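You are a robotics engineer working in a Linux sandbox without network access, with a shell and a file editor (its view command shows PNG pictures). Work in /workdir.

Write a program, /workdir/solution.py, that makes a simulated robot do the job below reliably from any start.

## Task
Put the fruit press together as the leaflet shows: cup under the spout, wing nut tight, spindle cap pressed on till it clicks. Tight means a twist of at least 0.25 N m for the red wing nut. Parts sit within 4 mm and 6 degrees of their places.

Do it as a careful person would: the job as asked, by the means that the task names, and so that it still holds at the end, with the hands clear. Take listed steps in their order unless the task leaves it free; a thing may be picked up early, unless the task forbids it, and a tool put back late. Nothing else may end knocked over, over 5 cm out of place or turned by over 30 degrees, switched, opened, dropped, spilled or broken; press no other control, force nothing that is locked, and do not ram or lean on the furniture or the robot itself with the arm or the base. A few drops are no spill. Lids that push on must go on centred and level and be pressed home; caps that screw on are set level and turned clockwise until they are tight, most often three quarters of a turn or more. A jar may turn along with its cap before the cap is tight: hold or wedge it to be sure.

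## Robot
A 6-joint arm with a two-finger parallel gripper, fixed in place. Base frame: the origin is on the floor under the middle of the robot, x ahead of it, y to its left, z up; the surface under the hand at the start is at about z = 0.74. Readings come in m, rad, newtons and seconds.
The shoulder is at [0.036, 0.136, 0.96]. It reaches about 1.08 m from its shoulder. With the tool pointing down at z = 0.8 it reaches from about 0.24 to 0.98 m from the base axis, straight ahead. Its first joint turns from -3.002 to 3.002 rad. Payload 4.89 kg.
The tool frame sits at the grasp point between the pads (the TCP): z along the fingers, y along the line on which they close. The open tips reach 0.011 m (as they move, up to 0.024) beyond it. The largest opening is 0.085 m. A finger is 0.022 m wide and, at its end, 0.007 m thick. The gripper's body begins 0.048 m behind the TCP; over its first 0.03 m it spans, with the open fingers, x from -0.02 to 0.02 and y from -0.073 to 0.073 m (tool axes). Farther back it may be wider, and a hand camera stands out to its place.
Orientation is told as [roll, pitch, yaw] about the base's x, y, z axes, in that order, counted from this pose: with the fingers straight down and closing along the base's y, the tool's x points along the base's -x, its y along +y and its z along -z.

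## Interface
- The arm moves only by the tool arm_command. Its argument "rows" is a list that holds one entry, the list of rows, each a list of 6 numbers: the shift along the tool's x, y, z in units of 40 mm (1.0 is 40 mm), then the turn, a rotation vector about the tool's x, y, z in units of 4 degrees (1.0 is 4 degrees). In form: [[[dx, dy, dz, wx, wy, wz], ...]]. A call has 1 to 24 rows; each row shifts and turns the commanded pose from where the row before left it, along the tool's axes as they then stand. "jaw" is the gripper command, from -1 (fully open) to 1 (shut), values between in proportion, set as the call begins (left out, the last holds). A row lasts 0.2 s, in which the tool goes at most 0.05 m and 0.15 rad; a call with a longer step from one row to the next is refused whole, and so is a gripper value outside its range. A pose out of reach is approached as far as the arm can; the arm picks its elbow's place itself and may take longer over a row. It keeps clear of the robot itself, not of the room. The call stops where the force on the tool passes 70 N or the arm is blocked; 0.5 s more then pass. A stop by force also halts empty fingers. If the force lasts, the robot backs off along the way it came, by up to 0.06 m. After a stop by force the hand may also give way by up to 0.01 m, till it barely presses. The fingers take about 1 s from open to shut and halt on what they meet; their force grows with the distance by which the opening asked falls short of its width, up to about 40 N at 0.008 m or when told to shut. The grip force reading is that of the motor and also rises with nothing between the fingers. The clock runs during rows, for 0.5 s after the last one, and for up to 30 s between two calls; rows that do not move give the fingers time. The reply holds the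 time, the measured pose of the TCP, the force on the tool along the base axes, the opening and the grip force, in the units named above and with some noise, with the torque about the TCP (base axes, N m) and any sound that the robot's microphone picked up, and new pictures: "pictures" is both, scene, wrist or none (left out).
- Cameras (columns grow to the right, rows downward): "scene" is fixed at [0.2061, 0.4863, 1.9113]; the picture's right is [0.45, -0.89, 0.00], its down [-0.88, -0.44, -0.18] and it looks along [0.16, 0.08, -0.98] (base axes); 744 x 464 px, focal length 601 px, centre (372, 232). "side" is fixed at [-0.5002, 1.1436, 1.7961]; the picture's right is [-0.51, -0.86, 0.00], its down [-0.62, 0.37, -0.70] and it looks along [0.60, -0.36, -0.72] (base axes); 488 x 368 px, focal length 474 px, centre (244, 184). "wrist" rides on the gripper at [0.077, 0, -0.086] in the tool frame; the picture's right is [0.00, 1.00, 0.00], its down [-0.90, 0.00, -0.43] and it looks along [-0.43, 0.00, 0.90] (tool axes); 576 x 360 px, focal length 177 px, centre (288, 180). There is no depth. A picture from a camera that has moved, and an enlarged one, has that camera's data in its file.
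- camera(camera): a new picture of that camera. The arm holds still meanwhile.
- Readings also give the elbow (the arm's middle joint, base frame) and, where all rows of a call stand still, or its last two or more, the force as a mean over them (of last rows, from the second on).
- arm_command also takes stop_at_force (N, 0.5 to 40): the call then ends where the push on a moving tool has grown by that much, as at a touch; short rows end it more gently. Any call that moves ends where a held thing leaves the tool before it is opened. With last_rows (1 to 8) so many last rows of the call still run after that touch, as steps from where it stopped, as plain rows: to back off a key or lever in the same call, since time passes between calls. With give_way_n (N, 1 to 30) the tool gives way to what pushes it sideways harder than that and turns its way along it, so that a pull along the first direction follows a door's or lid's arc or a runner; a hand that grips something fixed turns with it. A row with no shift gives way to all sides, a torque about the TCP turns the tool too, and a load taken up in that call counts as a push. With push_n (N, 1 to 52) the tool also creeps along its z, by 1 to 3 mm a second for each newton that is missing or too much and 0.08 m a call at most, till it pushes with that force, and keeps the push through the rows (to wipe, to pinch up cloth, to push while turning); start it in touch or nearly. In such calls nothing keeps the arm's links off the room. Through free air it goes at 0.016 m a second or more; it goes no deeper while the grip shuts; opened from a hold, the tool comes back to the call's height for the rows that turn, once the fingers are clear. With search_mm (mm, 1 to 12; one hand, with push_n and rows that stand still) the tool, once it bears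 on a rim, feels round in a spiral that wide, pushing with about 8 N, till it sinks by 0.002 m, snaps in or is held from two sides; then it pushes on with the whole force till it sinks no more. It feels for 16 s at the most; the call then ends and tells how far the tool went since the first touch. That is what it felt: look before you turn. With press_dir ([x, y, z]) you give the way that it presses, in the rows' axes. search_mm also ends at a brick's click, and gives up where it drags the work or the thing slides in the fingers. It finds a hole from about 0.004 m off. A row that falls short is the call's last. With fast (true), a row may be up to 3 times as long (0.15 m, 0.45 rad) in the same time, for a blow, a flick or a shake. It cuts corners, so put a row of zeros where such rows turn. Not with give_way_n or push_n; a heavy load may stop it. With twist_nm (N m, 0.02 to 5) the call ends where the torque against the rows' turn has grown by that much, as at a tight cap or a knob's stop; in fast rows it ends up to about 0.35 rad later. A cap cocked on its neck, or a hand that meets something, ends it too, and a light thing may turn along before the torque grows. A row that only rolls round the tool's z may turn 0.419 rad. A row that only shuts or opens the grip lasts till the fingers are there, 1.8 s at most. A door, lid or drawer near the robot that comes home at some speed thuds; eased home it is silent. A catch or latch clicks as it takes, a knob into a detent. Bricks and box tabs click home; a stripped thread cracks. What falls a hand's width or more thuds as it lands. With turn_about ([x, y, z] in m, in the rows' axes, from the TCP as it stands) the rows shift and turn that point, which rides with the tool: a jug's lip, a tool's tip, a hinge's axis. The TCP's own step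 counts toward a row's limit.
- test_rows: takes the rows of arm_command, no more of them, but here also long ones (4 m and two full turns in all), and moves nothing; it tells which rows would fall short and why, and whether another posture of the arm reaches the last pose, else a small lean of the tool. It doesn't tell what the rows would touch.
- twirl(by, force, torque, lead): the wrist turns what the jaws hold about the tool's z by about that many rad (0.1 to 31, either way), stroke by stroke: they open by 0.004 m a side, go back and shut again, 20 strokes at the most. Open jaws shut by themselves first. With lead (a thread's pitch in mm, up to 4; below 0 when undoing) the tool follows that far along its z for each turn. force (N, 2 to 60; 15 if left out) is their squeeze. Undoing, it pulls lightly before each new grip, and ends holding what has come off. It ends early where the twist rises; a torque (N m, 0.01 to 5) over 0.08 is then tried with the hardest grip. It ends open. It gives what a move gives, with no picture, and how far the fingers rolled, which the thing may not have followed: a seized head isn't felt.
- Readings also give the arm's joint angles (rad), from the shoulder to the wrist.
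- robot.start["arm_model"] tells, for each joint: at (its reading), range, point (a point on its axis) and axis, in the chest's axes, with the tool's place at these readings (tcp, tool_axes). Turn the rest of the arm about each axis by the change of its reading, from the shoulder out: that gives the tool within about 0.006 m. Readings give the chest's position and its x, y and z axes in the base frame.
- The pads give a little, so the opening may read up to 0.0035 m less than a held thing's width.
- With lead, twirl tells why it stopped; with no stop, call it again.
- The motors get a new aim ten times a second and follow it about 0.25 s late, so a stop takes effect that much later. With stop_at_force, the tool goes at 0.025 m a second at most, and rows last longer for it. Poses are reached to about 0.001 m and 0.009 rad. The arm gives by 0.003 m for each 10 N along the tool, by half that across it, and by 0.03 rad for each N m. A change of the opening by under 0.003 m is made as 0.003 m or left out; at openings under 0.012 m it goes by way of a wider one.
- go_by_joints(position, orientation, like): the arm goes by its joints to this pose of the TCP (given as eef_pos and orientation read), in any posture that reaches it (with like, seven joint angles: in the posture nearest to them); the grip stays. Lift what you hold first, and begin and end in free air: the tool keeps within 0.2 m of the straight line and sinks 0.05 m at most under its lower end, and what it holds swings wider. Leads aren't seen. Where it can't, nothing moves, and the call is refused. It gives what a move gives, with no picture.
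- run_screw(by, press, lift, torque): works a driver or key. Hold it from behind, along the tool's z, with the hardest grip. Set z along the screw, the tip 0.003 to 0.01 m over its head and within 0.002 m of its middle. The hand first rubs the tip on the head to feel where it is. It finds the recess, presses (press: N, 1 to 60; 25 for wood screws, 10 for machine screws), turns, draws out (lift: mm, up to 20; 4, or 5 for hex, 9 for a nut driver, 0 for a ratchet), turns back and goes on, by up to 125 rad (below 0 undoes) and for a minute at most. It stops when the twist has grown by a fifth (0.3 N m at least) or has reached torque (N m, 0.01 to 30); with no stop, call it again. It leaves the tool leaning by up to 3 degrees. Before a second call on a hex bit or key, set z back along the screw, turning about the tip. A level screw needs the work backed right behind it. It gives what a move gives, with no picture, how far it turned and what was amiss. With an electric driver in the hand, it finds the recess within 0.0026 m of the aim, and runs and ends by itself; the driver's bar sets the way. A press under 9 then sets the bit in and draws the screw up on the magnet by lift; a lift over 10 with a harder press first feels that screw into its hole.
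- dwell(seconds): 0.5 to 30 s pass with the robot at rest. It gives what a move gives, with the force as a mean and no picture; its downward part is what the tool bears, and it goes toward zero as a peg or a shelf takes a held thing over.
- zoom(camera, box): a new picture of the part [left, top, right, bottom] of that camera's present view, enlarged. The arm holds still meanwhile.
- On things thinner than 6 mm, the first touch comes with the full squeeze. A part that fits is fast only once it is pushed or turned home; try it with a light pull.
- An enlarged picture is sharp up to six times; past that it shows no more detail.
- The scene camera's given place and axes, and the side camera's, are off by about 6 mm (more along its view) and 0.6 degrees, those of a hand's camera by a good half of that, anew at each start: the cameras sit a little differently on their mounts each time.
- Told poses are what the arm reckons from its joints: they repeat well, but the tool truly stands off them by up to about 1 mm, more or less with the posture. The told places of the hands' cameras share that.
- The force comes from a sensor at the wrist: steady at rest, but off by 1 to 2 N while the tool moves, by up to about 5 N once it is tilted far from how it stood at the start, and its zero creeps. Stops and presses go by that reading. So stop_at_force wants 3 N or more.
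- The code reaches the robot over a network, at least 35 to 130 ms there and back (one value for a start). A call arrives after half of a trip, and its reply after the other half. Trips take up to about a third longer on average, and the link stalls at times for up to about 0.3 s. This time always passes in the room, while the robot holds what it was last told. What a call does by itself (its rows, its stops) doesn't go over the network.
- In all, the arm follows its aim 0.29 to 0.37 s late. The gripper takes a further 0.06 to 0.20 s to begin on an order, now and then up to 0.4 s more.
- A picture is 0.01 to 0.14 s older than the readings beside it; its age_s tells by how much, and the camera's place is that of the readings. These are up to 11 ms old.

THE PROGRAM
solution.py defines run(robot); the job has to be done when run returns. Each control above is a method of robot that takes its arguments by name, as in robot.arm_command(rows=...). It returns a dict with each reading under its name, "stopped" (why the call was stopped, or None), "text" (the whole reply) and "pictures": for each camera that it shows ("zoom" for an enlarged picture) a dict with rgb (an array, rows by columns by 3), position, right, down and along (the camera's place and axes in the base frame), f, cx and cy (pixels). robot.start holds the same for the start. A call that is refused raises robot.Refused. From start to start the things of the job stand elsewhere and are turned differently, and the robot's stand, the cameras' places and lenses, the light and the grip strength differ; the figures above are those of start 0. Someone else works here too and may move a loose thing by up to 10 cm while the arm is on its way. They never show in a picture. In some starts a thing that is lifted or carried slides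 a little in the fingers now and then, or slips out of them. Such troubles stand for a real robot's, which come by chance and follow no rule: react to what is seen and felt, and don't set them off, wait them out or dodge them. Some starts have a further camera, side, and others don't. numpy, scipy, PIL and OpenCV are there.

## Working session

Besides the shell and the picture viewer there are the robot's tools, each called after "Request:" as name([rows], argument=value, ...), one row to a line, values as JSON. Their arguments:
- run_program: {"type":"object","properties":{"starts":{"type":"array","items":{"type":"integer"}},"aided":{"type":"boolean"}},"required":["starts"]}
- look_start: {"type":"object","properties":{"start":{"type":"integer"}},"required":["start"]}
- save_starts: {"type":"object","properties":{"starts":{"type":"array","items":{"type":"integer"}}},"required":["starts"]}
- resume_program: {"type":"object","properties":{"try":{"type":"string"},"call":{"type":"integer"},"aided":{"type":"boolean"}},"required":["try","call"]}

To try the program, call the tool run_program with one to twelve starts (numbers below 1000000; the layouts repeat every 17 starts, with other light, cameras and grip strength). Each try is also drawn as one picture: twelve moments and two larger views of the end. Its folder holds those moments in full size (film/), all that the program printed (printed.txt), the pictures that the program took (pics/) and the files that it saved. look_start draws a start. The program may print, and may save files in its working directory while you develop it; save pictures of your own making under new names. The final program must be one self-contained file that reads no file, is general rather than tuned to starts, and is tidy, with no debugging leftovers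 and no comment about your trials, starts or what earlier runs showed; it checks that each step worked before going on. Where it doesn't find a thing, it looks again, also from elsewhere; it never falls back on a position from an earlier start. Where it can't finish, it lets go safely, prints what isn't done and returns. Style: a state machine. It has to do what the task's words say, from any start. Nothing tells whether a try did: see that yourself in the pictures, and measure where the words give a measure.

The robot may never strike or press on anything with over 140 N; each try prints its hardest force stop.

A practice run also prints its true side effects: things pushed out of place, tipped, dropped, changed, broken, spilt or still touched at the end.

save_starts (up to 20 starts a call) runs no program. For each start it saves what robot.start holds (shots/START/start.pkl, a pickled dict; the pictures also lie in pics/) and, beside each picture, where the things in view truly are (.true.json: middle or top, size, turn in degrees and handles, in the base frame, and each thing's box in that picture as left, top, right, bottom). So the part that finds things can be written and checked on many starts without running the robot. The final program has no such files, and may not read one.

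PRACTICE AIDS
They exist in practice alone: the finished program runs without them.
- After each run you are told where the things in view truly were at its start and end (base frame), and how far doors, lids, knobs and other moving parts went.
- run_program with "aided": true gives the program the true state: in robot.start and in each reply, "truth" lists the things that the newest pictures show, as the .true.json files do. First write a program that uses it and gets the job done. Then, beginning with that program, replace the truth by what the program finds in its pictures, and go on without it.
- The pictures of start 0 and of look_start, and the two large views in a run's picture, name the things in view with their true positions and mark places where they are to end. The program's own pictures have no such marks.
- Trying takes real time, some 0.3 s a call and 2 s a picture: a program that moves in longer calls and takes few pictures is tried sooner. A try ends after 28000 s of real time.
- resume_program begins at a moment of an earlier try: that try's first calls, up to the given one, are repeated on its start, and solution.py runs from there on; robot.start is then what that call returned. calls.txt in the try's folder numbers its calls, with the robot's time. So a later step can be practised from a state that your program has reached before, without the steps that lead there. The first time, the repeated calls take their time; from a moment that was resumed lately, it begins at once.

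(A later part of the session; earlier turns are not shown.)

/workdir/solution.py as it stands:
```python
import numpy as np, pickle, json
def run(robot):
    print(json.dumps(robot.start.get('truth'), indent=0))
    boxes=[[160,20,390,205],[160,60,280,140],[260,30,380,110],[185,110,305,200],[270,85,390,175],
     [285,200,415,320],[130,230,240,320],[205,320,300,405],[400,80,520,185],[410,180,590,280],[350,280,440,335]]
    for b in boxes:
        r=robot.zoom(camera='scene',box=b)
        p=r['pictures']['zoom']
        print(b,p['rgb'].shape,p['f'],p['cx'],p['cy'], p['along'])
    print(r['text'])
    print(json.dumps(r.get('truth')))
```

View /workdir/pics/m1.png

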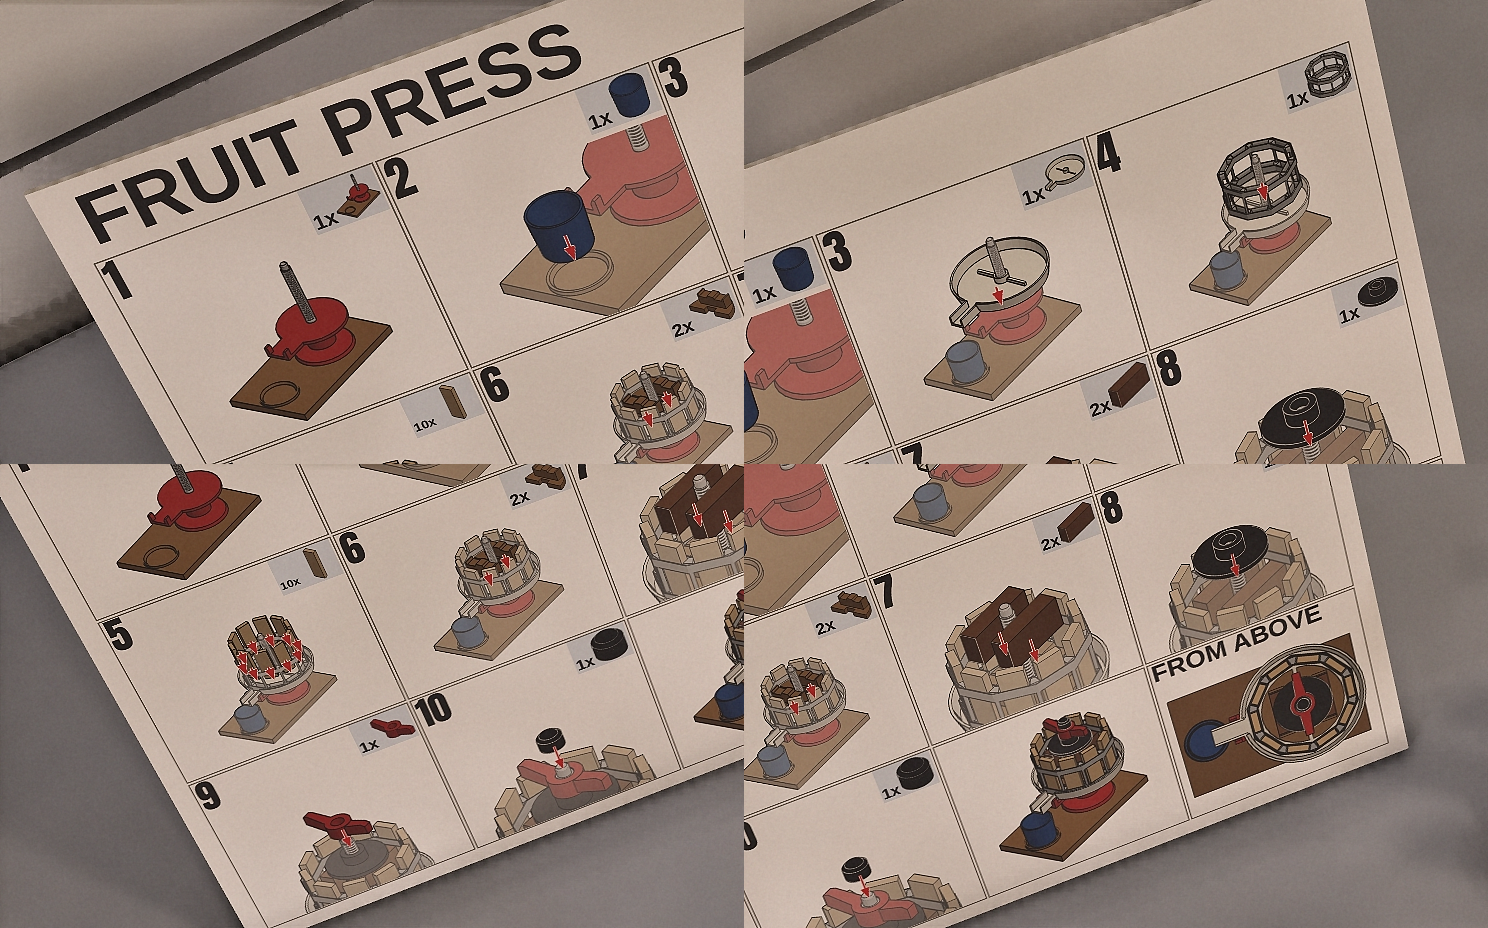

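View /workdir/pics/m2.png

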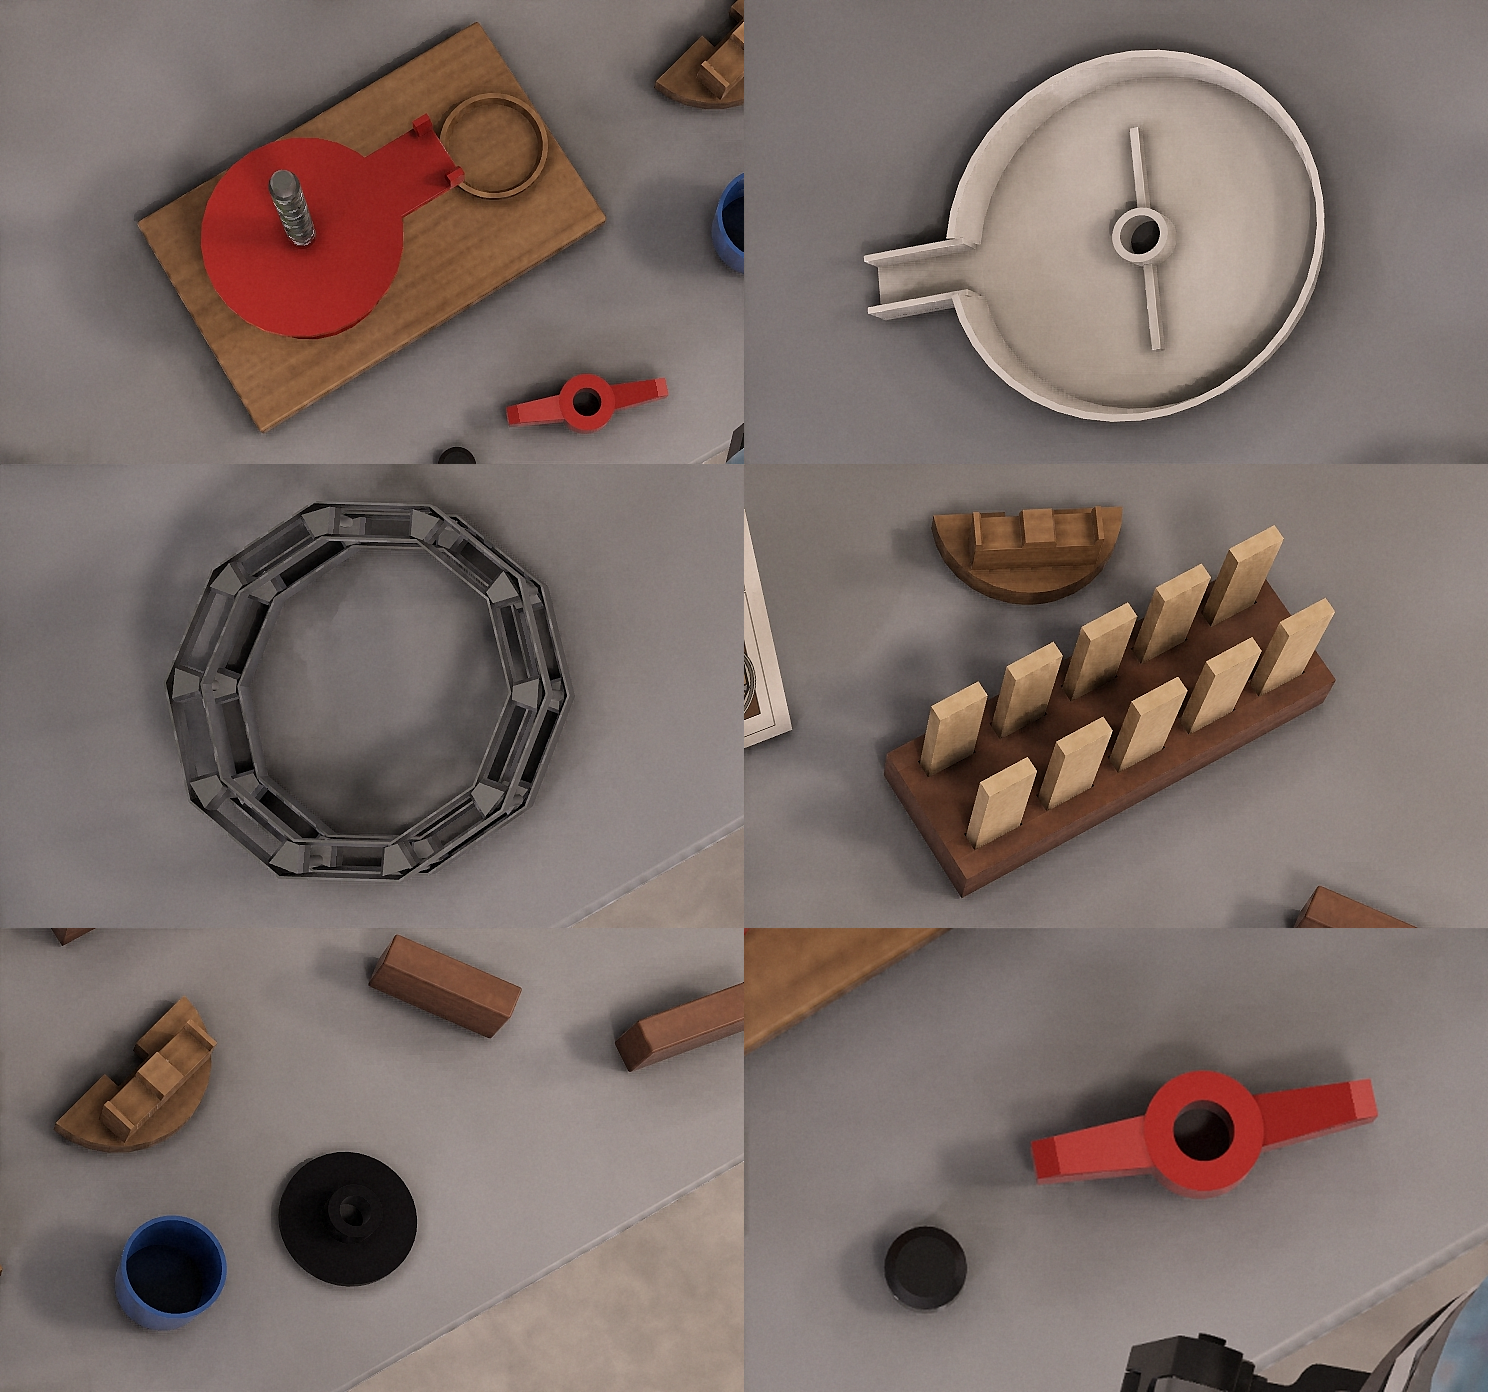

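```bash
cd /workdir; python3 -c "
import json,pickle,numpy as np
for i in range(17):
    t=json.load(open(f'shots/{i}/pics/000_scene.true.json'))['things']
    s=pickle.load(open(f'shots/{i}/start.pkl','rb'))
    out=[]
    ns=0
    for x in t:
        if x['name']=='stave':
            ns+=1
            if ns not in(10,): continue
        c=x['centre']
        out.append('%s r%.2f a%.0f y%.0f'%(x['name'].split()[-1],np.hypot(c[0]-0.06,c[1]),np.degrees(np.arctan2(c[1],c[0]-0.06)),x['yaw']))
    print(i,t[0]['foot_top_z'],s['eef_pos'],s['orientation'],s['chest position'],s['arm_model']['point'][0], s['pictures']['wrist']['f'], s['pictures']['wrist']['rgb'].shape,'\n   ',' | '.join(out))
print(set((x['name'],tuple(x['size'])) for i in range(17) for c in ('scene','side','wrist') for x in json.load(open(f'shots/{i}/pics/000_{c}.true.json'))['things']))
"
```

```text
0 [0.74, 0.951] [0.5174, 0.2166, 1.0151] [0.0, -0.002, 0.0] [-0.0001, 0.0001, 0.9601] [0.06, 0.0, 0.0] 177.3 (360, 576, 3) 
    stand r0.73 a69 y45 | cup r0.54 a61 y-43 | pan r0.96 a82 y-48 | cage r0.81 a93 y111 | stave r0.79 a37 y-65 | board r0.58 a52 y40 | block r0.66 a21 y55
1 [0.74, 0.951] [0.5126, 0.3255, 1.0531] [0.0, 0.002, 0.002] [-0.0, -0.0001, 0.9602] [0.06, 0.0, 0.0] 177.3 (360, 576, 3) 
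    stand r0.78 a67 y142 | cup r0.56 a54 y-176 | pan r0.98 a83 y-166 | cage r0.84 a97 y71 | stave r0.81 a39 y-54 | board r0.66 a50 y-40 | block r0.52 a37 y-127
2 [0.74, 0.951] [0.3862, 0.3699, 1.0177] [0.0, 0.0, 0.0] [0.0, -0.0, 0.9601] [0.06, 0.0, 0.0] 177.3 (360, 576, 3) 
    stand r0.72 a60 y45 | cup r0.58 a61 y158 | pan r0.88 a72 y140 | cage r0.81 a91 y-77 | stave r0.83 a31 y-51 | board r0.68 a37 y-49 | block r0.59 a28 y37
3 [0.74, 0.951] [0.1105, 0.4665, 1.0534] [0.0, 0.0, 0.0] [0.0, -0.0001, 0.9599] [0.06, 0.0, 0.0] 177.3 (360, 576, 3) 
    stand r0.80 a57 y-86 | cup r0.60 a48 y-51 | pan r0.97 a76 y-40 | cage r0.73 a77 y138 | stave r0.91 a32 y-47 | board r0.74 a41 y-60 | block r0.64 a17 y-117
4 [0.74, 0.951] [0.5602, -0.0247, 1.0812] [0.0, 0.0, 0.0] [0.0, -0.0001, 0.9599] [0.06, 0.0, 0.0] 177.3 (360, 576, 3) 
    stand r0.61 a60 y-43 | cup r0.54 a37 y-140 | pan r0.92 a78 y133 | cage r0.68 a78 y26 | stave r0.87 a29 y-51 | board r0.67 a36 y-46 | block r0.71 a27 y-10
5 [0.74, 0.951] [0.2343, 0.3821, 1.0081] [0.0, 0.0, 0.0] [-0.0001, -0.0001, 0.9602] [0.06, 0.0, 0.0] 177.3 (360, 576, 3) 
    stand r0.81 a62 y146 | cup r0.66 a31 y-85 | pan r1.01 a74 y-126 | cage r0.85 a83 y74 | stave r0.93 a33 y-45 | board r0.87 a24 y27 | block r1.02 a37 y-121
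6 [0.74, 0.951] [0.1964, 0.4914, 1.0307] [0.0, 0.0, 0.0] [0.0, 0.0001, 0.96] [0.06, 0.0, 0.0] 177.3 (360, 576, 3) 
    stand r0.76 a57 y37 | cup r0.52 a49 y-179 | pan r0.96 a85 y-165 | cage r0.75 a91 y-138 | stave r0.77 a30 y-41 | board r0.82 a36 y128 | block r0.82 a24 y-56
7 [0.74, 0.951] [0.2435, 0.3892, 1.0486] [0.0, -0.002, 0.002] [-0.0001, -0.0001, 0.96] [0.06, 0.0, 0.0] 177.3 (360, 576, 3) 
    stand r0.69 a60 y47 | cup r0.56 a43 y11 | pan r0.97 a78 y-154 | cage r0.74 a84 y-40 | stave r0.87 a26 y-45 | board r0.93 a32 y109 | block r0.64 a11 y36
8 [0.74, 0.951] [0.4267, 0.4743, 1.0323] [0.0, 0.0, 0.0] [0.0001, -0.0001, 0.96] [0.06, 0.0, 0.0] 177.3 (360, 576, 3) 
    stand r0.80 a62 y-49 | cup r0.59 a50 y-169 | pan r0.96 a87 y-22 | cage r0.72 a81 y-44 | stave r0.81 a39 y-65 | board r0.68 a48 y-49 | block r0.77 a22 y-171
9 [0.74, 0.951] [0.1823, 0.4288, 1.0915] [0.0, 0.0, 0.0] [-0.0001, 0.0001, 0.96] [0.06, 0.0, 0.0] 177.3 (360, 576, 3) 
    stand r0.73 a63 y-139 | cup r0.51 a52 y-9 | pan r0.89 a83 y-139 | cage r0.67 a84 y47 | stave r0.78 a31 y-45 | board r0.85 a37 y-127 | block r0.70 a21 y4
10 [0.74, 0.951] [0.412, 0.2753, 1.0045] [0.0, 0.002, 0.002] [0.0, -0.0001, 0.9601] [0.06, 0.0, 0.0] 177.3 (360, 576, 3) 
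    stand r0.78 a63 y123 | cup r0.53 a57 y99 | pan r0.97 a78 y-141 | cage r0.80 a88 y-145 | stave r0.85 a38 y-37 | board r0.70 a42 y-51 | block r0.65 a25 y-174
11 [0.74, 0.951] [0.0616, 0.4678, 1.0578] [0.002, 0.0, 0.0] [-0.0, -0.0001, 0.9601] [0.06, 0.0, 0.0] 177.3 (360, 576, 3) 
    stand r0.69 a62 y-63 | cup r0.58 a80 y111 | pan r0.96 a82 y105 | cage r0.72 a88 y126 | stave r0.79 a33 y-56 | board r0.62 a44 y129 | block r0.58 a8 y-156
12 [0.74, 0.951] [0.2041, 0.3889, 1.0707] [0.0, -0.002, 0.0] [0.0, 0.0, 0.96] [0.06, 0.0, 0.0] 177.3 (360, 576, 3) 
    stand r0.75 a56 y79 | cup r0.53 a48 y-78 | pan r0.95 a79 y54 | cage r0.77 a85 y-42 | stave r0.85 a28 y-44 | board r0.96 a31 y148 | block r0.66 a21 y-71
13 [0.74, 0.951] [0.1483, 0.4571, 1.0206] [0.0, -0.002, 0.002] [0.0002, 0.0, 0.9601] [0.06, 0.0, 0.0] 177.3 (360, 576, 3) 
    stand r0.77 a59 y136 | cup r0.51 a48 y125 | pan r0.95 a78 y54 | cage r0.66 a81 y-6 | stave r0.84 a26 y-46 | board r0.66 a19 y-143 | block r0.71 a12 y-29
14 [0.74, 0.951] [0.3798, 0.3773, 1.0402] [0.0, 0.0, 0.0] [-0.0001, -0.0001, 0.96] [0.06, 0.0, 0.0] 177.3 (360, 576, 3) 
    stand r0.81 a53 y-44 | cup r0.66 a43 y43 | pan r0.91 a84 y-29 | cage r0.93 a67 y-106 | stave r0.88 a32 y-45 | board r0.74 a42 y-40 | block r1.02 a29 y41
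15 [0.74, 0.951] [0.2767, 0.3936, 1.0129] [0.002, 0.0, 0.002] [0.0, 0.0, 0.96] [0.06, 0.0, 0.0] 177.3 (360, 576, 3) 
    stand r0.76 a63 y-73 | cup r0.55 a60 y22 | pan r0.99 a83 y-133 | cage r0.82 a90 y-97 | stave r0.86 a37 y-46 | board r0.68 a48 y-53 | block r0.55 a49 y-74
16 [0.74, 0.951] [0.5561, 0.0692, 1.0997] [-0.001, -0.002, 0.0] [-0.0, 0.0001, 0.9598] [0.06, 0.0, 0.0] 177.3 (360, 576, 3) 
    stand r0.82 a58 y118 | cup r0.61 a45 y68 | pan r0.97 a77 y33 | cage r0.81 a86 y-112 | stave r0.92 a34 y-30 | board r0.74 a46 y-44 | block r0.65 a25 y3
{('stave', (0.028, 0.009, 0.088)), ('hoop cage', (0.145, 0.138, 0.066)), ('white juice pan', (0.162, 0.199, 0.022)), ('pressing block', (0.02, 0.076, 0.038)), ('press stand', (0.144, 0.236, 0.211)), ('half-round pressing board', (0.106, 0.051, 0.042)), ('blue juice cup', (0.055, 0.055, 0.052))}
```

```bash
mkdir -p /workdir/dev; cd /workdir; cat > dev/explib.py <<'E'
import numpy as np, pickle, json, time
from scipy.spatial.transform import Rotation as Rot
R0=np.diag([-1.,1,-1])
def rot(r): return Rot.from_euler('xyz',r['orientation']).as_matrix()@R0
def Rz(a): return Rot.from_rotvec([0,0,a]).as_matrix()
CAM=np.array([0.077,0,-0.086])
class Arm:
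    def __init__(s,robot):
        s.r=robot; s.last=robot.start; s.p=np.array(robot.start['eef_pos']); s.R=rot(robot.start); s.shots=[]
    def rows(s,p,R,step=0.045,astep=0.14):
        rv=Rot.from_matrix(s.R.T@R).as_rotvec()
        n=int(max(1,np.ceil(np.linalg.norm(p-s.p)/step),np.ceil(np.linalg.norm(rv)/astep)))
        out=[];Rc=s.R
        for i in range(n):
            out.append(list(Rc.T@(p-s.p)/n/0.04)+list(rv/n/np.radians(4)))
            Rc=Rc@Rot.from_rotvec(rv/n).as_matrix()
        return [[float(x) for x in r] for r in out]
    def move(s,p,R=None,step=0.045,astep=0.14,hold=0,**kw):
        p=np.array(p,float); R=s.R if R is None else R
        rows=s.rows(p,R,step,astep)+[[0.]*6]*hold
        for i in range(0,len(rows),24):
            s.last=s.r.arm_command(rows=[rows[i:i+24]],**kw)
            if s.last['stopped']: break
        if s.last['stopped']:
            print('stopped',s.last['stopped']); s.p=np.array(s.last['eef_pos']); s.R=rot(s.last)
        else: s.p=p; s.R=R
        return s.last
    def jaw(s,j,n=1):
        s.last=s.r.arm_command(rows=[[[0.]*6]*n],jaw=j); return s.last
    def err(s): return np.round((np.array(s.last['eef_pos'])-s.p)*1e3,2), np.round(np.degrees(Rot.from_matrix(rot(s.last)@s.R.T).as_rotvec()),2)
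    def shot(s,name,P=None,rad=0.1,cam='wrist'):
        if P is None:
            r=s.r.camera(camera=cam); pic=r['pictures'][cam]
        else:
            if cam=='wrist':
                R=rot(s.last); pos=np.array(s.last['eef_pos'])+R@CAM
                ax=np.array([[0,1,0],[-.9018,0,-.4321],[-.4321,0,.9018]])@R.T; f,cx,cy=177.3,288,180
            else:
                c=s.r.start['pictures'][cam]; pos=c['position']; ax=np.array([c['right'],c['down'],c['along']]); f,cx,cy=c['f'],c['cx'],c['cy']
            d=np.random.RandomState(0).randn(200,3); d/=np.linalg.norm(d,axis=1)[:,None]
            q=(np.array(P)+rad*d-pos)@ax.T; uv=q[:,:2]/q[:,2:]*f+[cx,cy]
            lo=np.maximum(uv.min(0),0); hi=np.minimum(uv.max(0),[2*cx,2*cy])
            r=s.r.zoom(camera=cam,box=[int(lo[0]),int(lo[1]),int(hi[0]),int(hi[1])]); pic=r['pictures']['zoom']
        s.shots.append(dict(name=name,cam=cam,pic=pic,p=s.last['eef_pos'],R=rot(s.last),q=s.last['joint angles'],w=s.last['grip_width'],keys=list(r.keys())))
        return pic
    def save(s): pickle.dump(s.shots,open('shots.pkl','wb'))
def view(P,az,el,dist,off=0.0):
    """tool pose with the camera at azimuth az, elevation el from P; camera on the tool's far side; P lies off rad from tool z toward the fingers"""
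    az=np.radians(az); el=np.radians(el)
    d=np.array([np.cos(az)*np.cos(el),np.sin(az)*np.cos(el),np.sin(el)])
    c=np.array(P)+dist*d
    t=np.pi/2-el-np.radians(off)
    h=np.array([np.cos(az),np.sin(az),0])
    z=-h*np.sin(t)-np.array([0,0,1])*np.cos(t)
    x=h*np.cos(t)-np.array([0,0,1])*np.sin(t)
    R=np.c_[x,np.cross(z,x),z]
    return c-R@CAM,R
E
cat > dev/e1.py <<'E'
def run(robot):
    a=Arm(robot); t0=time.time()
    c=robot.start['pictures']['scene']
    def at(u,v,z):
        d=c['along']+c['right']*(u-c['cx'])/c['f']+c['down']*(v-c['cy'])/c['f']
        return c['position']+d*(z-c['position'][2])/d[2]
    things=dict(cup=([.468,.38,.766],.04),plate=(at(494,244,.75),.045),board=(at(443,209,.76),.06),block=(at(517,186,.76),.05),
      nut=(at(405,304,.75),.055),cap=(at(371,320,.745),.025),cage=([.137,.731,.773],.085),pan=([.266,.949,.751],.11),stand=([.412,.598,.82],.14),rack=([.76,.43,.79],.13))
    for k,(P,rad) in things.items():
        P=np.array(P); print(k,P)
        base=np.degrees(np.arctan2(P[1],P[0]-.06))+180
        dist={'stand':.36,'rack':.30,'pan':.28,'cage':.26}.get(k,.24)
        for az,el,off in ((0,85,5),(0,45,10),(70,45,10),(-70,45,10)):
            if k in('pan','rack') and az: az=az*.5
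            p,R=view(P,base+az,el,dist,off)
            a.move([a.p[0],a.p[1],max(a.p[2],1.0)])
            a.move([p[0],p[1],max(p[2],1.0)],R)
            r=a.move(p,R,hold=2)
            print(k,az,el,a.err(),r['joint angles'],r['force'],r['time_s'],round(time.time()-t0,1))
            a.shot(f'{k}_{az}_{el}',P,rad)
    print(r['text']); print(a.shots[-1]['keys'])
    a.shot('full')
    a.save()
E
cat dev/explib.py dev/e1.py > solution.py
```

```text
(no output)
```

Request:
run_program(starts=[7])

```text
start 7: the program ran to its end; ended at 217 s after 161 calls; force stops 0; side effects: none; picture: runs/003_start7/film.png
truly, at the start (base frame, m): press stand middle [0.412, 0.598, 0.845], turned 47.0 degrees; blue juice cup middle [0.468, 0.38, 0.766], turned 11.0 degrees; white juice pan middle [0.266, 0.949, 0.751], turned -154.0 degrees; hoop cage middle [0.137, 0.731, 0.773], turned -40.0 degrees; stave middle [0.68, 0.474, 0.792], turned -45.0 degrees; stave middle [0.712, 0.443, 0.792], turned -45.0 degrees; stave middle [0.744, 0.411, 0.792], turned -45.0 degrees; stave middle [0.776, 0.379, 0.792], turned -45.0 degrees; stave middle [0.808, 0.348, 0.792], turned -45.0 degrees; stave middle [0.714, 0.508, 0.792], turned -45.0 degrees; stave middle [0.746, 0.477, 0.792], turned -45.0 degrees; stave middle [0.778, 0.445, 0.792], turned -45.0 degrees; stave middle [0.81, 0.413, 0.792], turned -45.0 degrees; stave middle [0.842, 0.382, 0.792], turned -45.0 degrees; half-round pressing board middle [0.854, 0.493, 0.761], turned 109.0 degrees; pressing block middle [0.691, 0.127, 0.759], turned 36.0 degrees
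truly, at the end (base frame, m): press stand middle [0.412, 0.598, 0.845], turned 47.0 degrees; blue juice cup middle [0.468, 0.38, 0.766], turned 11.0 degrees; white juice pan middle [0.266, 0.949, 0.751], turned -154.0 degrees; hoop cage middle [0.137, 0.731, 0.773], turned -40.0 degrees; stave middle [0.68, 0.474, 0.792], turned -45.0 degrees; stave middle [0.712, 0.443, 0.792], turned -45.0 degrees; stave middle [0.744, 0.411, 0.792], turned -45.0 degrees; stave middle [0.776, 0.379, 0.792], turned -45.0 degrees; stave middle [0.808, 0.348, 0.792], turned -45.0 degrees; stave middle [0.714, 0.508, 0.792], turned -45.0 degrees; stave middle [0.746, 0.477, 0.792], turned -45.0 degrees; stave middle [0.778, 0.445, 0.792], turned -45.0 degrees; stave middle [0.81, 0.413, 0.792], turned -45.0 degrees; stave middle [0.842, 0.382, 0.792], turned -45.0 degrees; half-round pressing board middle [0.854, 0.493, 0.761], turned 109.0 degrees; pressing block middle [0.691, 0.127, 0.759], turned 36.0 degrees
.949 0.751]
pan 0 85 (array([-58.66, -87.  ,   1.87]), array([  8.91,  -8.06, -19.82])) [1.286, 1.175, 0.0, 0.291, 1.635, 1.691, 0.265] [-0.4, 0.2, 0.1] 166.3 232.0
pan 0 45 (array([-96.84, -65.16, -24.91]), array([  8.83,  -8.18, -19.65])) [1.386, 0.757, 0.0, 1.585, 3.1, 1.89, 0.22] [-0.2, -0.9, -1.1] 171.0 238.1
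pan 35.0 45 (array([-99.3 , -82.87, -18.11]), array([  8.83,  -8.17, -19.79])) [1.175, 0.679, 0.0, 1.669, 3.079, 1.403, -0.438] [0.3, 0.5, -1.7] 175.3 244.8
pan -35.0 45 (array([-86.15, -50.6 , -25.31]), array([  8.98,  -8.29, -19.89])) [1.529, 0.906, 0.0, 1.215, 2.588, 2.269, 0.976] [-0.3, -1.7, -0.5] 180.6 252.0
stand [0.412 0.598 0.82 ]
stand 0 85 (array([-212.44, -134.62,  -47.13]), array([  8.68,  -8.28, -19.7 ])) [1.038, -0.002, 0.0, 1.888, 2.079, 1.651, 0.339] [-0.2, 0.1, 0.0] 185.4 258.9
stand 0 45 (array([-251.19,  -84.19,  -84.08]), array([  8.8 ,  -8.25, -19.98])) [1.48, -0.112, 0.0, 2.606, 3.135, 2.124, 0.6] [-0.2, -1.8, -1.4] 189.5 265.0
stand 70 45 (array([-371.66, -109.74,  -79.28]), array([ 12.06,  -3.68, -70.59])) [1.11, -0.288, 0.0, 2.742, 3.253, 1.689, 0.012] [-0.4, -0.7, -1.3] 193.0 271.5
stand -70 45 (array([-91.92,  14.14, -37.28]), array([ 12.19,  -3.86, -70.59])) [1.306, 0.654, 0.0, 1.012, 1.244, 1.918, 2.857] [-0.2, -0.8, 1.4] 199.5 281.5
rack [0.76 0.43 0.79]
rack 0 85 (array([-606.43, -144.52,  -58.76]), array([  6.35, -16.73, -88.12])) [0.956, -0.281, 0.0, 2.379, 2.157, 1.847, 1.948] [0.0, 0.2, 0.4] 204.4 290.9
rack 0 45 (array([-548.32,   56.4 ,  -92.25]), array([  6.49, -16.43, -88.22])) [1.429, 0.417, 0.0, 1.834, 1.613, 2.183, 2.69] [-0.6, -1.6, 1.9] 208.3 297.9
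rack 35.0 45 (array([-631.33,   48.4 ,  -96.55]), array([  6.46, -16.62, -88.2 ])) [1.595, 0.269, 0.0, 2.149, 1.953, 2.363, 2.178] [-0.4, -2.1, 1.1] 212.4 304.9
rack -35.0 45 (array([-477.15,   14.62,  -79.05]), array([  6.44, -16.51, -88.13])) [1.22, 0.457, 0.0, 1.669, 1.475, 1.976, 3.053] [-0.9, -0.4, 2.1] 217.2 313.4
time_s: 217.2
eef_pos: [0.1833, 0.4506, 0.8968]
orientation: [0.339, -0.684, -1.815]
force: [-0.9, -0.4, 2.1]
mean force: [-0.37, -0.04, 1.74]
wrist_torque: [0.28, 0.03, 0.09]
grip_width: 0.0851
finger_force: 0.0
joint angles: [1.22, 0.457, 0.0, 1.669, 1.475, 1.976, 3.053]
elbow: [0.1181, 0.179, 1.3411]
joints allow a turn about the tool's z of: [0.0, -6.109]
chest position: [-0.0001, -0.0001, 0.96]
chest axes: [[1.0, 0.0, 0.0], [0.0, 1.0, 0.0], [0.0, 0.0, 1.0]]
['stopped', 'text', '2.79 times; it has an f, cx and cy of its own', 'pictures']
```

```bash
cd /workdir; head -42 runs/003_start7/printed.txt | cut -c1-170; ls runs/003_start7
```

```text
cup [0.468 0.38  0.766]
cup 0 85 (array([-0.34, -0.32, -0.49]), array([-0.03,  0.2 , -0.05])) [0.529, 0.382, 0.0, 1.705, 2.082, 1.571, -0.22] [0.3, -0.1, -0.3] 4.6 7.0
cup 0 45 (array([-0.07, -0.24, -0.52]), array([-0.08,  0.23,  0.13])) [0.368, 0.093, 0.0, 2.475, 3.14, 1.354, -0.319] [-0.4, -1.6, -0.8] 9.1 13.4
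cup 70 45 (array([-0.06,  0.06, -0.52]), array([-0.03,  0.24, -0.1 ])) [0.131, 0.248, 0.0, 2.004, 2.063, 0.984, -1.895] [0.3, 1.0, -1.5] 14.7 21.5
cup -70 45 (array([-0.16,  0.25,  0.18]), array([ 0.04, -0.03,  0.08])) [0.85, 0.305, 0.0, 2.042, 2.52, 2.161, 1.269] [-0.5, -1.9, 1.1] 22.0 32.1
plate [0.53516266 0.29504152 0.75      ]
plate 0 85 (array([-0.21, -0.43, -0.69]), array([ 0.13,  0.22, -0.1 ])) [0.335, 0.405, 0.0, 1.719, 2.121, 1.567, -0.22] [0.1, -0.4, -0.1] 27.6 40.6
plate 0 45 (array([-0.58,  0.39, -0.82]), array([-0.12, -0.08,  0.04])) [0.18, 0.152, 0.0, 2.487, 3.217, 1.361, -0.314] [-0.3, -1.4, -1.0] 32.3 47.4
plate 70 45 (array([-0.02, -0.36, -0.22]), array([0.16, 0.13, 0.04])) [-0.063, 0.278, 0.0, 2.018, 2.108, 0.983, -1.897] [0.0, 0.6, -0.9] 38.0 57.5
plate -70 45 (array([-0.41,  0.05, -0.62]), array([0.14, 0.03, 0.01])) [0.656, 0.339, 0.0, 2.051, 2.562, 2.157, 1.269] [0.0, -1.7, 1.0] 45.3 73.3
board [0.58266024 0.42752157 0.76      ]
board 0 85 (array([-0.77, -0.53, -0.59]), array([ 0.02,  0.16, -0.21])) [0.501, 0.642, 0.0, 1.309, 1.95, 1.571, -0.182] [-0.1, -0.1, 0.5] 51.0 82.9
board 0 45 (array([-0.31, -0.54, -0.62]), array([0.11, 0.23, 0.07])) [0.4, 0.342, 0.0, 2.159, 3.091, 1.405, -0.236] [0.3, -1.4, -0.7] 55.6 88.5
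board 70 45 (array([-0.08, -0.33, -1.12]), array([ 0.17,  0.06, -0.08])) [0.178, 0.489, 0.0, 1.689, 2.066, 0.965, -1.765] [0.2, 0.9, -0.8] 61.1 96.3
board -70 45 (array([-0.6 , -0.09, -0.92]), array([0.16, 0.09, 0.07])) [0.766, 0.531, 0.0, 1.71, 2.424, 2.152, 1.246] [-0.2, -2.0, 1.0] 68.5 108.2
block [0.68344582 0.27345964 0.76      ]
block 0 85 (array([-0.71,  0.41, -1.29]), array([0.26, 0.12, 0.04])) [0.229, 0.656, 0.0, 1.288, 1.943, 1.566, -0.183] [-0.2, 0.3, 0.2] 73.6 115.5
block 0 45 (array([-0.17,  0.16, -1.02]), array([0.08, 0.28, 0.17])) [0.133, 0.353, 0.0, 2.142, 3.084, 1.408, -0.234] [-0.5, -1.7, -1.0] 78.2 121.3
block 70 45 (array([-0.03, -0.07, -1.72]), array([0.24, 0.02, 0.22])) [-0.089, 0.503, 0.0, 1.67, 2.061, 0.965, -1.763] [0.0, 0.7, -0.6] 83.8 129.1
block -70 45 (array([ 0.33, -0.1 , -0.72]), array([0.01, 0.14, 0.13])) [0.494, 0.541, 0.0, 1.691, 2.419, 2.154, 1.243] [-0.5, -1.6, 1.3] 91.1 138.6
nut [0.34839342 0.45751574 0.75      ]
nut 0 85 (array([-0.6 , -0.36, -0.09]), array([0.25, 0.18, 0.09])) [0.78, 0.363, 0.0, 1.778, 2.143, 1.566, -0.23] [-0.3, -0.1, 0.2] 97.7 146.9
nut 0 45 (array([-0.44, -0.54, -0.22]), array([ 0.2 ,  0.09, -0.12])) [0.607, 0.112, 0.0, 2.538, 3.224, 1.344, -0.33] [-0.4, -0.8, -0.9] 102.4 152.8
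nut 70 45 (array([-0.5 , -0.82,  0.08]), array([ 0.29,  0.11, -0.07])) [0.368, 0.237, 0.0, 2.066, 2.105, 0.984, -1.922] [0.4, 2.0, -0.3] 108.0 159.9
nut -70 45 (array([ 0.11, -0.15, -0.02]), array([0.17, 0.13, 0.12])) [1.11, 0.304, 0.0, 2.101, 2.578, 2.157, 1.271] [-0.3, -1.8, 0.7] 115.3 168.8
cap [0.29496163 0.52113428 0.745     ]
cap 0 85 (array([ 0.09, -0.26,  0.11]), array([ 0.22,  0.21, -0.07])) [0.929, 0.435, 0.0, 1.688, 2.122, 1.566, -0.218] [-0.2, 0.5, 0.0] 121.3 176.6
cap 0 45 (array([-0.41, -0.4 ,  0.28]), array([-0.02,  0.22,  0.35])) [0.78, 0.188, 0.0, 2.456, 3.218, 1.36, -0.307] [0.1, -0.8, -0.9] 126.0 183.0
cap 70 45 (array([-0.39, -0.33, -0.22]), array([-0.06,  0.07,  0.13])) [0.545, 0.309, 0.0, 1.99, 2.122, 0.984, -1.88] [-0.2, 2.6, -0.5] 131.5 190.7
cap -70 45 (array([-0.32, -0.1 ,  0.08]), array([0.02, 0.34, 0.09])) [1.244, 0.368, 0.0, 2.021, 2.562, 2.155, 1.264] [-0.5, -1.3, 0.6] 138.9 199.5
cage [0.137 0.731 0.773]
cage 0 85 (array([ 0.11, -0.44,  0.59]), array([0.01, 0.11, 0.24])) [1.295, 0.761, 0.0, 1.012, 1.775, 1.569, -0.175] [-0.1, 0.8, 0.5] 144.8 206.0
cage 0 45 (array([ 0.58, -1.05,  0.63]), array([ 0.17, -0.11,  0.23])) [1.204, 0.368, 0.0, 2.012, 2.978, 1.421, -0.218] [-0.3, 0.4, -0.5] 149.1 211.8
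cage 70 45 (array([-0.01, -0.77,  0.93]), array([0.21, 0.22, 0.02])) [0.979, 0.571, 0.0, 1.473, 1.948, 0.96, -1.742] [0.3, 2.8, 0.2] 154.3 218.1
cage -70 45 (array([ 0.13, -1.13,  0.83]), array([0.09, 0.02, 0.17])) [1.56, 0.6, 0.0, 1.501, 2.281, 2.157, 1.258] [-0.5, -1.4, -0.1] 161.2 225.8
pan [0.266 0.949 0.751]
pan 0 85 (array([-58.66, -87.  ,   1.87]), array([  8.91,  -8.06, -19.82])) [1.286, 1.175, 0.0, 0.291, 1.635, 1.691, 0.265] [-0.4, 0.2, 0.1] 166.3 232.0
pan 0 45 (array([-96.84, -65.16, -24.91]), array([  8.83,  -8.18, -19.65])) [1.386, 0.757, 0.0, 1.585, 3.1, 1.89, 0.22] [-0.2, -0.9, -1.1] 171.0 238.1
pan 35.0 45 (array([-99.3 , -82.87, -18.11]), array([  8.83,  -8.17, -19.79])) [1.175, 0.679, 0.0, 1.669, 3.079, 1.403, -0.438] [0.3, 0.5, -1.7] 175.3 244.8
pan -35.0 45 (array([-86.15, -50.6 , -25.31]), array([  8.98,  -8.29, -19.89])) [1.529, 0.906, 0.0, 1.215, 2.588, 2.269, 0.976] [-0.3, -1.7, -0.5] 180.6 252.0
stand [0.412 0.598 0.82 ]
stand 0 85 (array([-212.44, -134.62,  -47.13]), array([  8.68,  -8.28, -19.7 ])) [1.038, -0.002, 0.0, 1.888, 2.079, 1.651, 0.339] [-0.2, 0.1, 0.0] 185.4 258.9
calls.txt
film
film.png
pics
printed.txt
shots.pkl
solution.py
```

```bash
cd /workdir; cat > dev/ms.py <<'E'
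import sys,pickle,cv2,numpy as np
S=pickle.load(open(sys.argv[1],'rb')); out=sys.argv[2]; cols=int(sys.argv[3]); pats=sys.argv[4:]
ims=[]
for i,s in enumerate(S):
    if any(s['name'].startswith(p) for p in pats):
        im=s['pic']['rgb'][:,:,::-1].copy(); cv2.putText(im,f"{i} {s['name']} f{s['pic']['f']:.0f}",(3,12),0,0.45,(0,255,0),1); ims.append(im)
h=max(i.shape[0] for i in ims); w=max(i.shape[1] for i in ims)
o=[]
for i in ims:
    c=np.zeros((h,w,3),np.uint8); c[:i.shape[0],:i.shape[1]]=i; o.append(c)
while len(o)%cols: o.append(np.zeros((h,w,3),np.uint8))
cv2.imwrite(out,np.vstack([np.hstack(o[k:k+cols]) for k in range(0,len(o),cols)]))
E
python3 dev/ms.py runs/003_start7/shots.pkl pics/m1.png 3 board plate nut; python3 dev/ms.py runs/003_start7/shots.pkl pics/m2.png 3 cap cage cup
```

```text
(no output)
```

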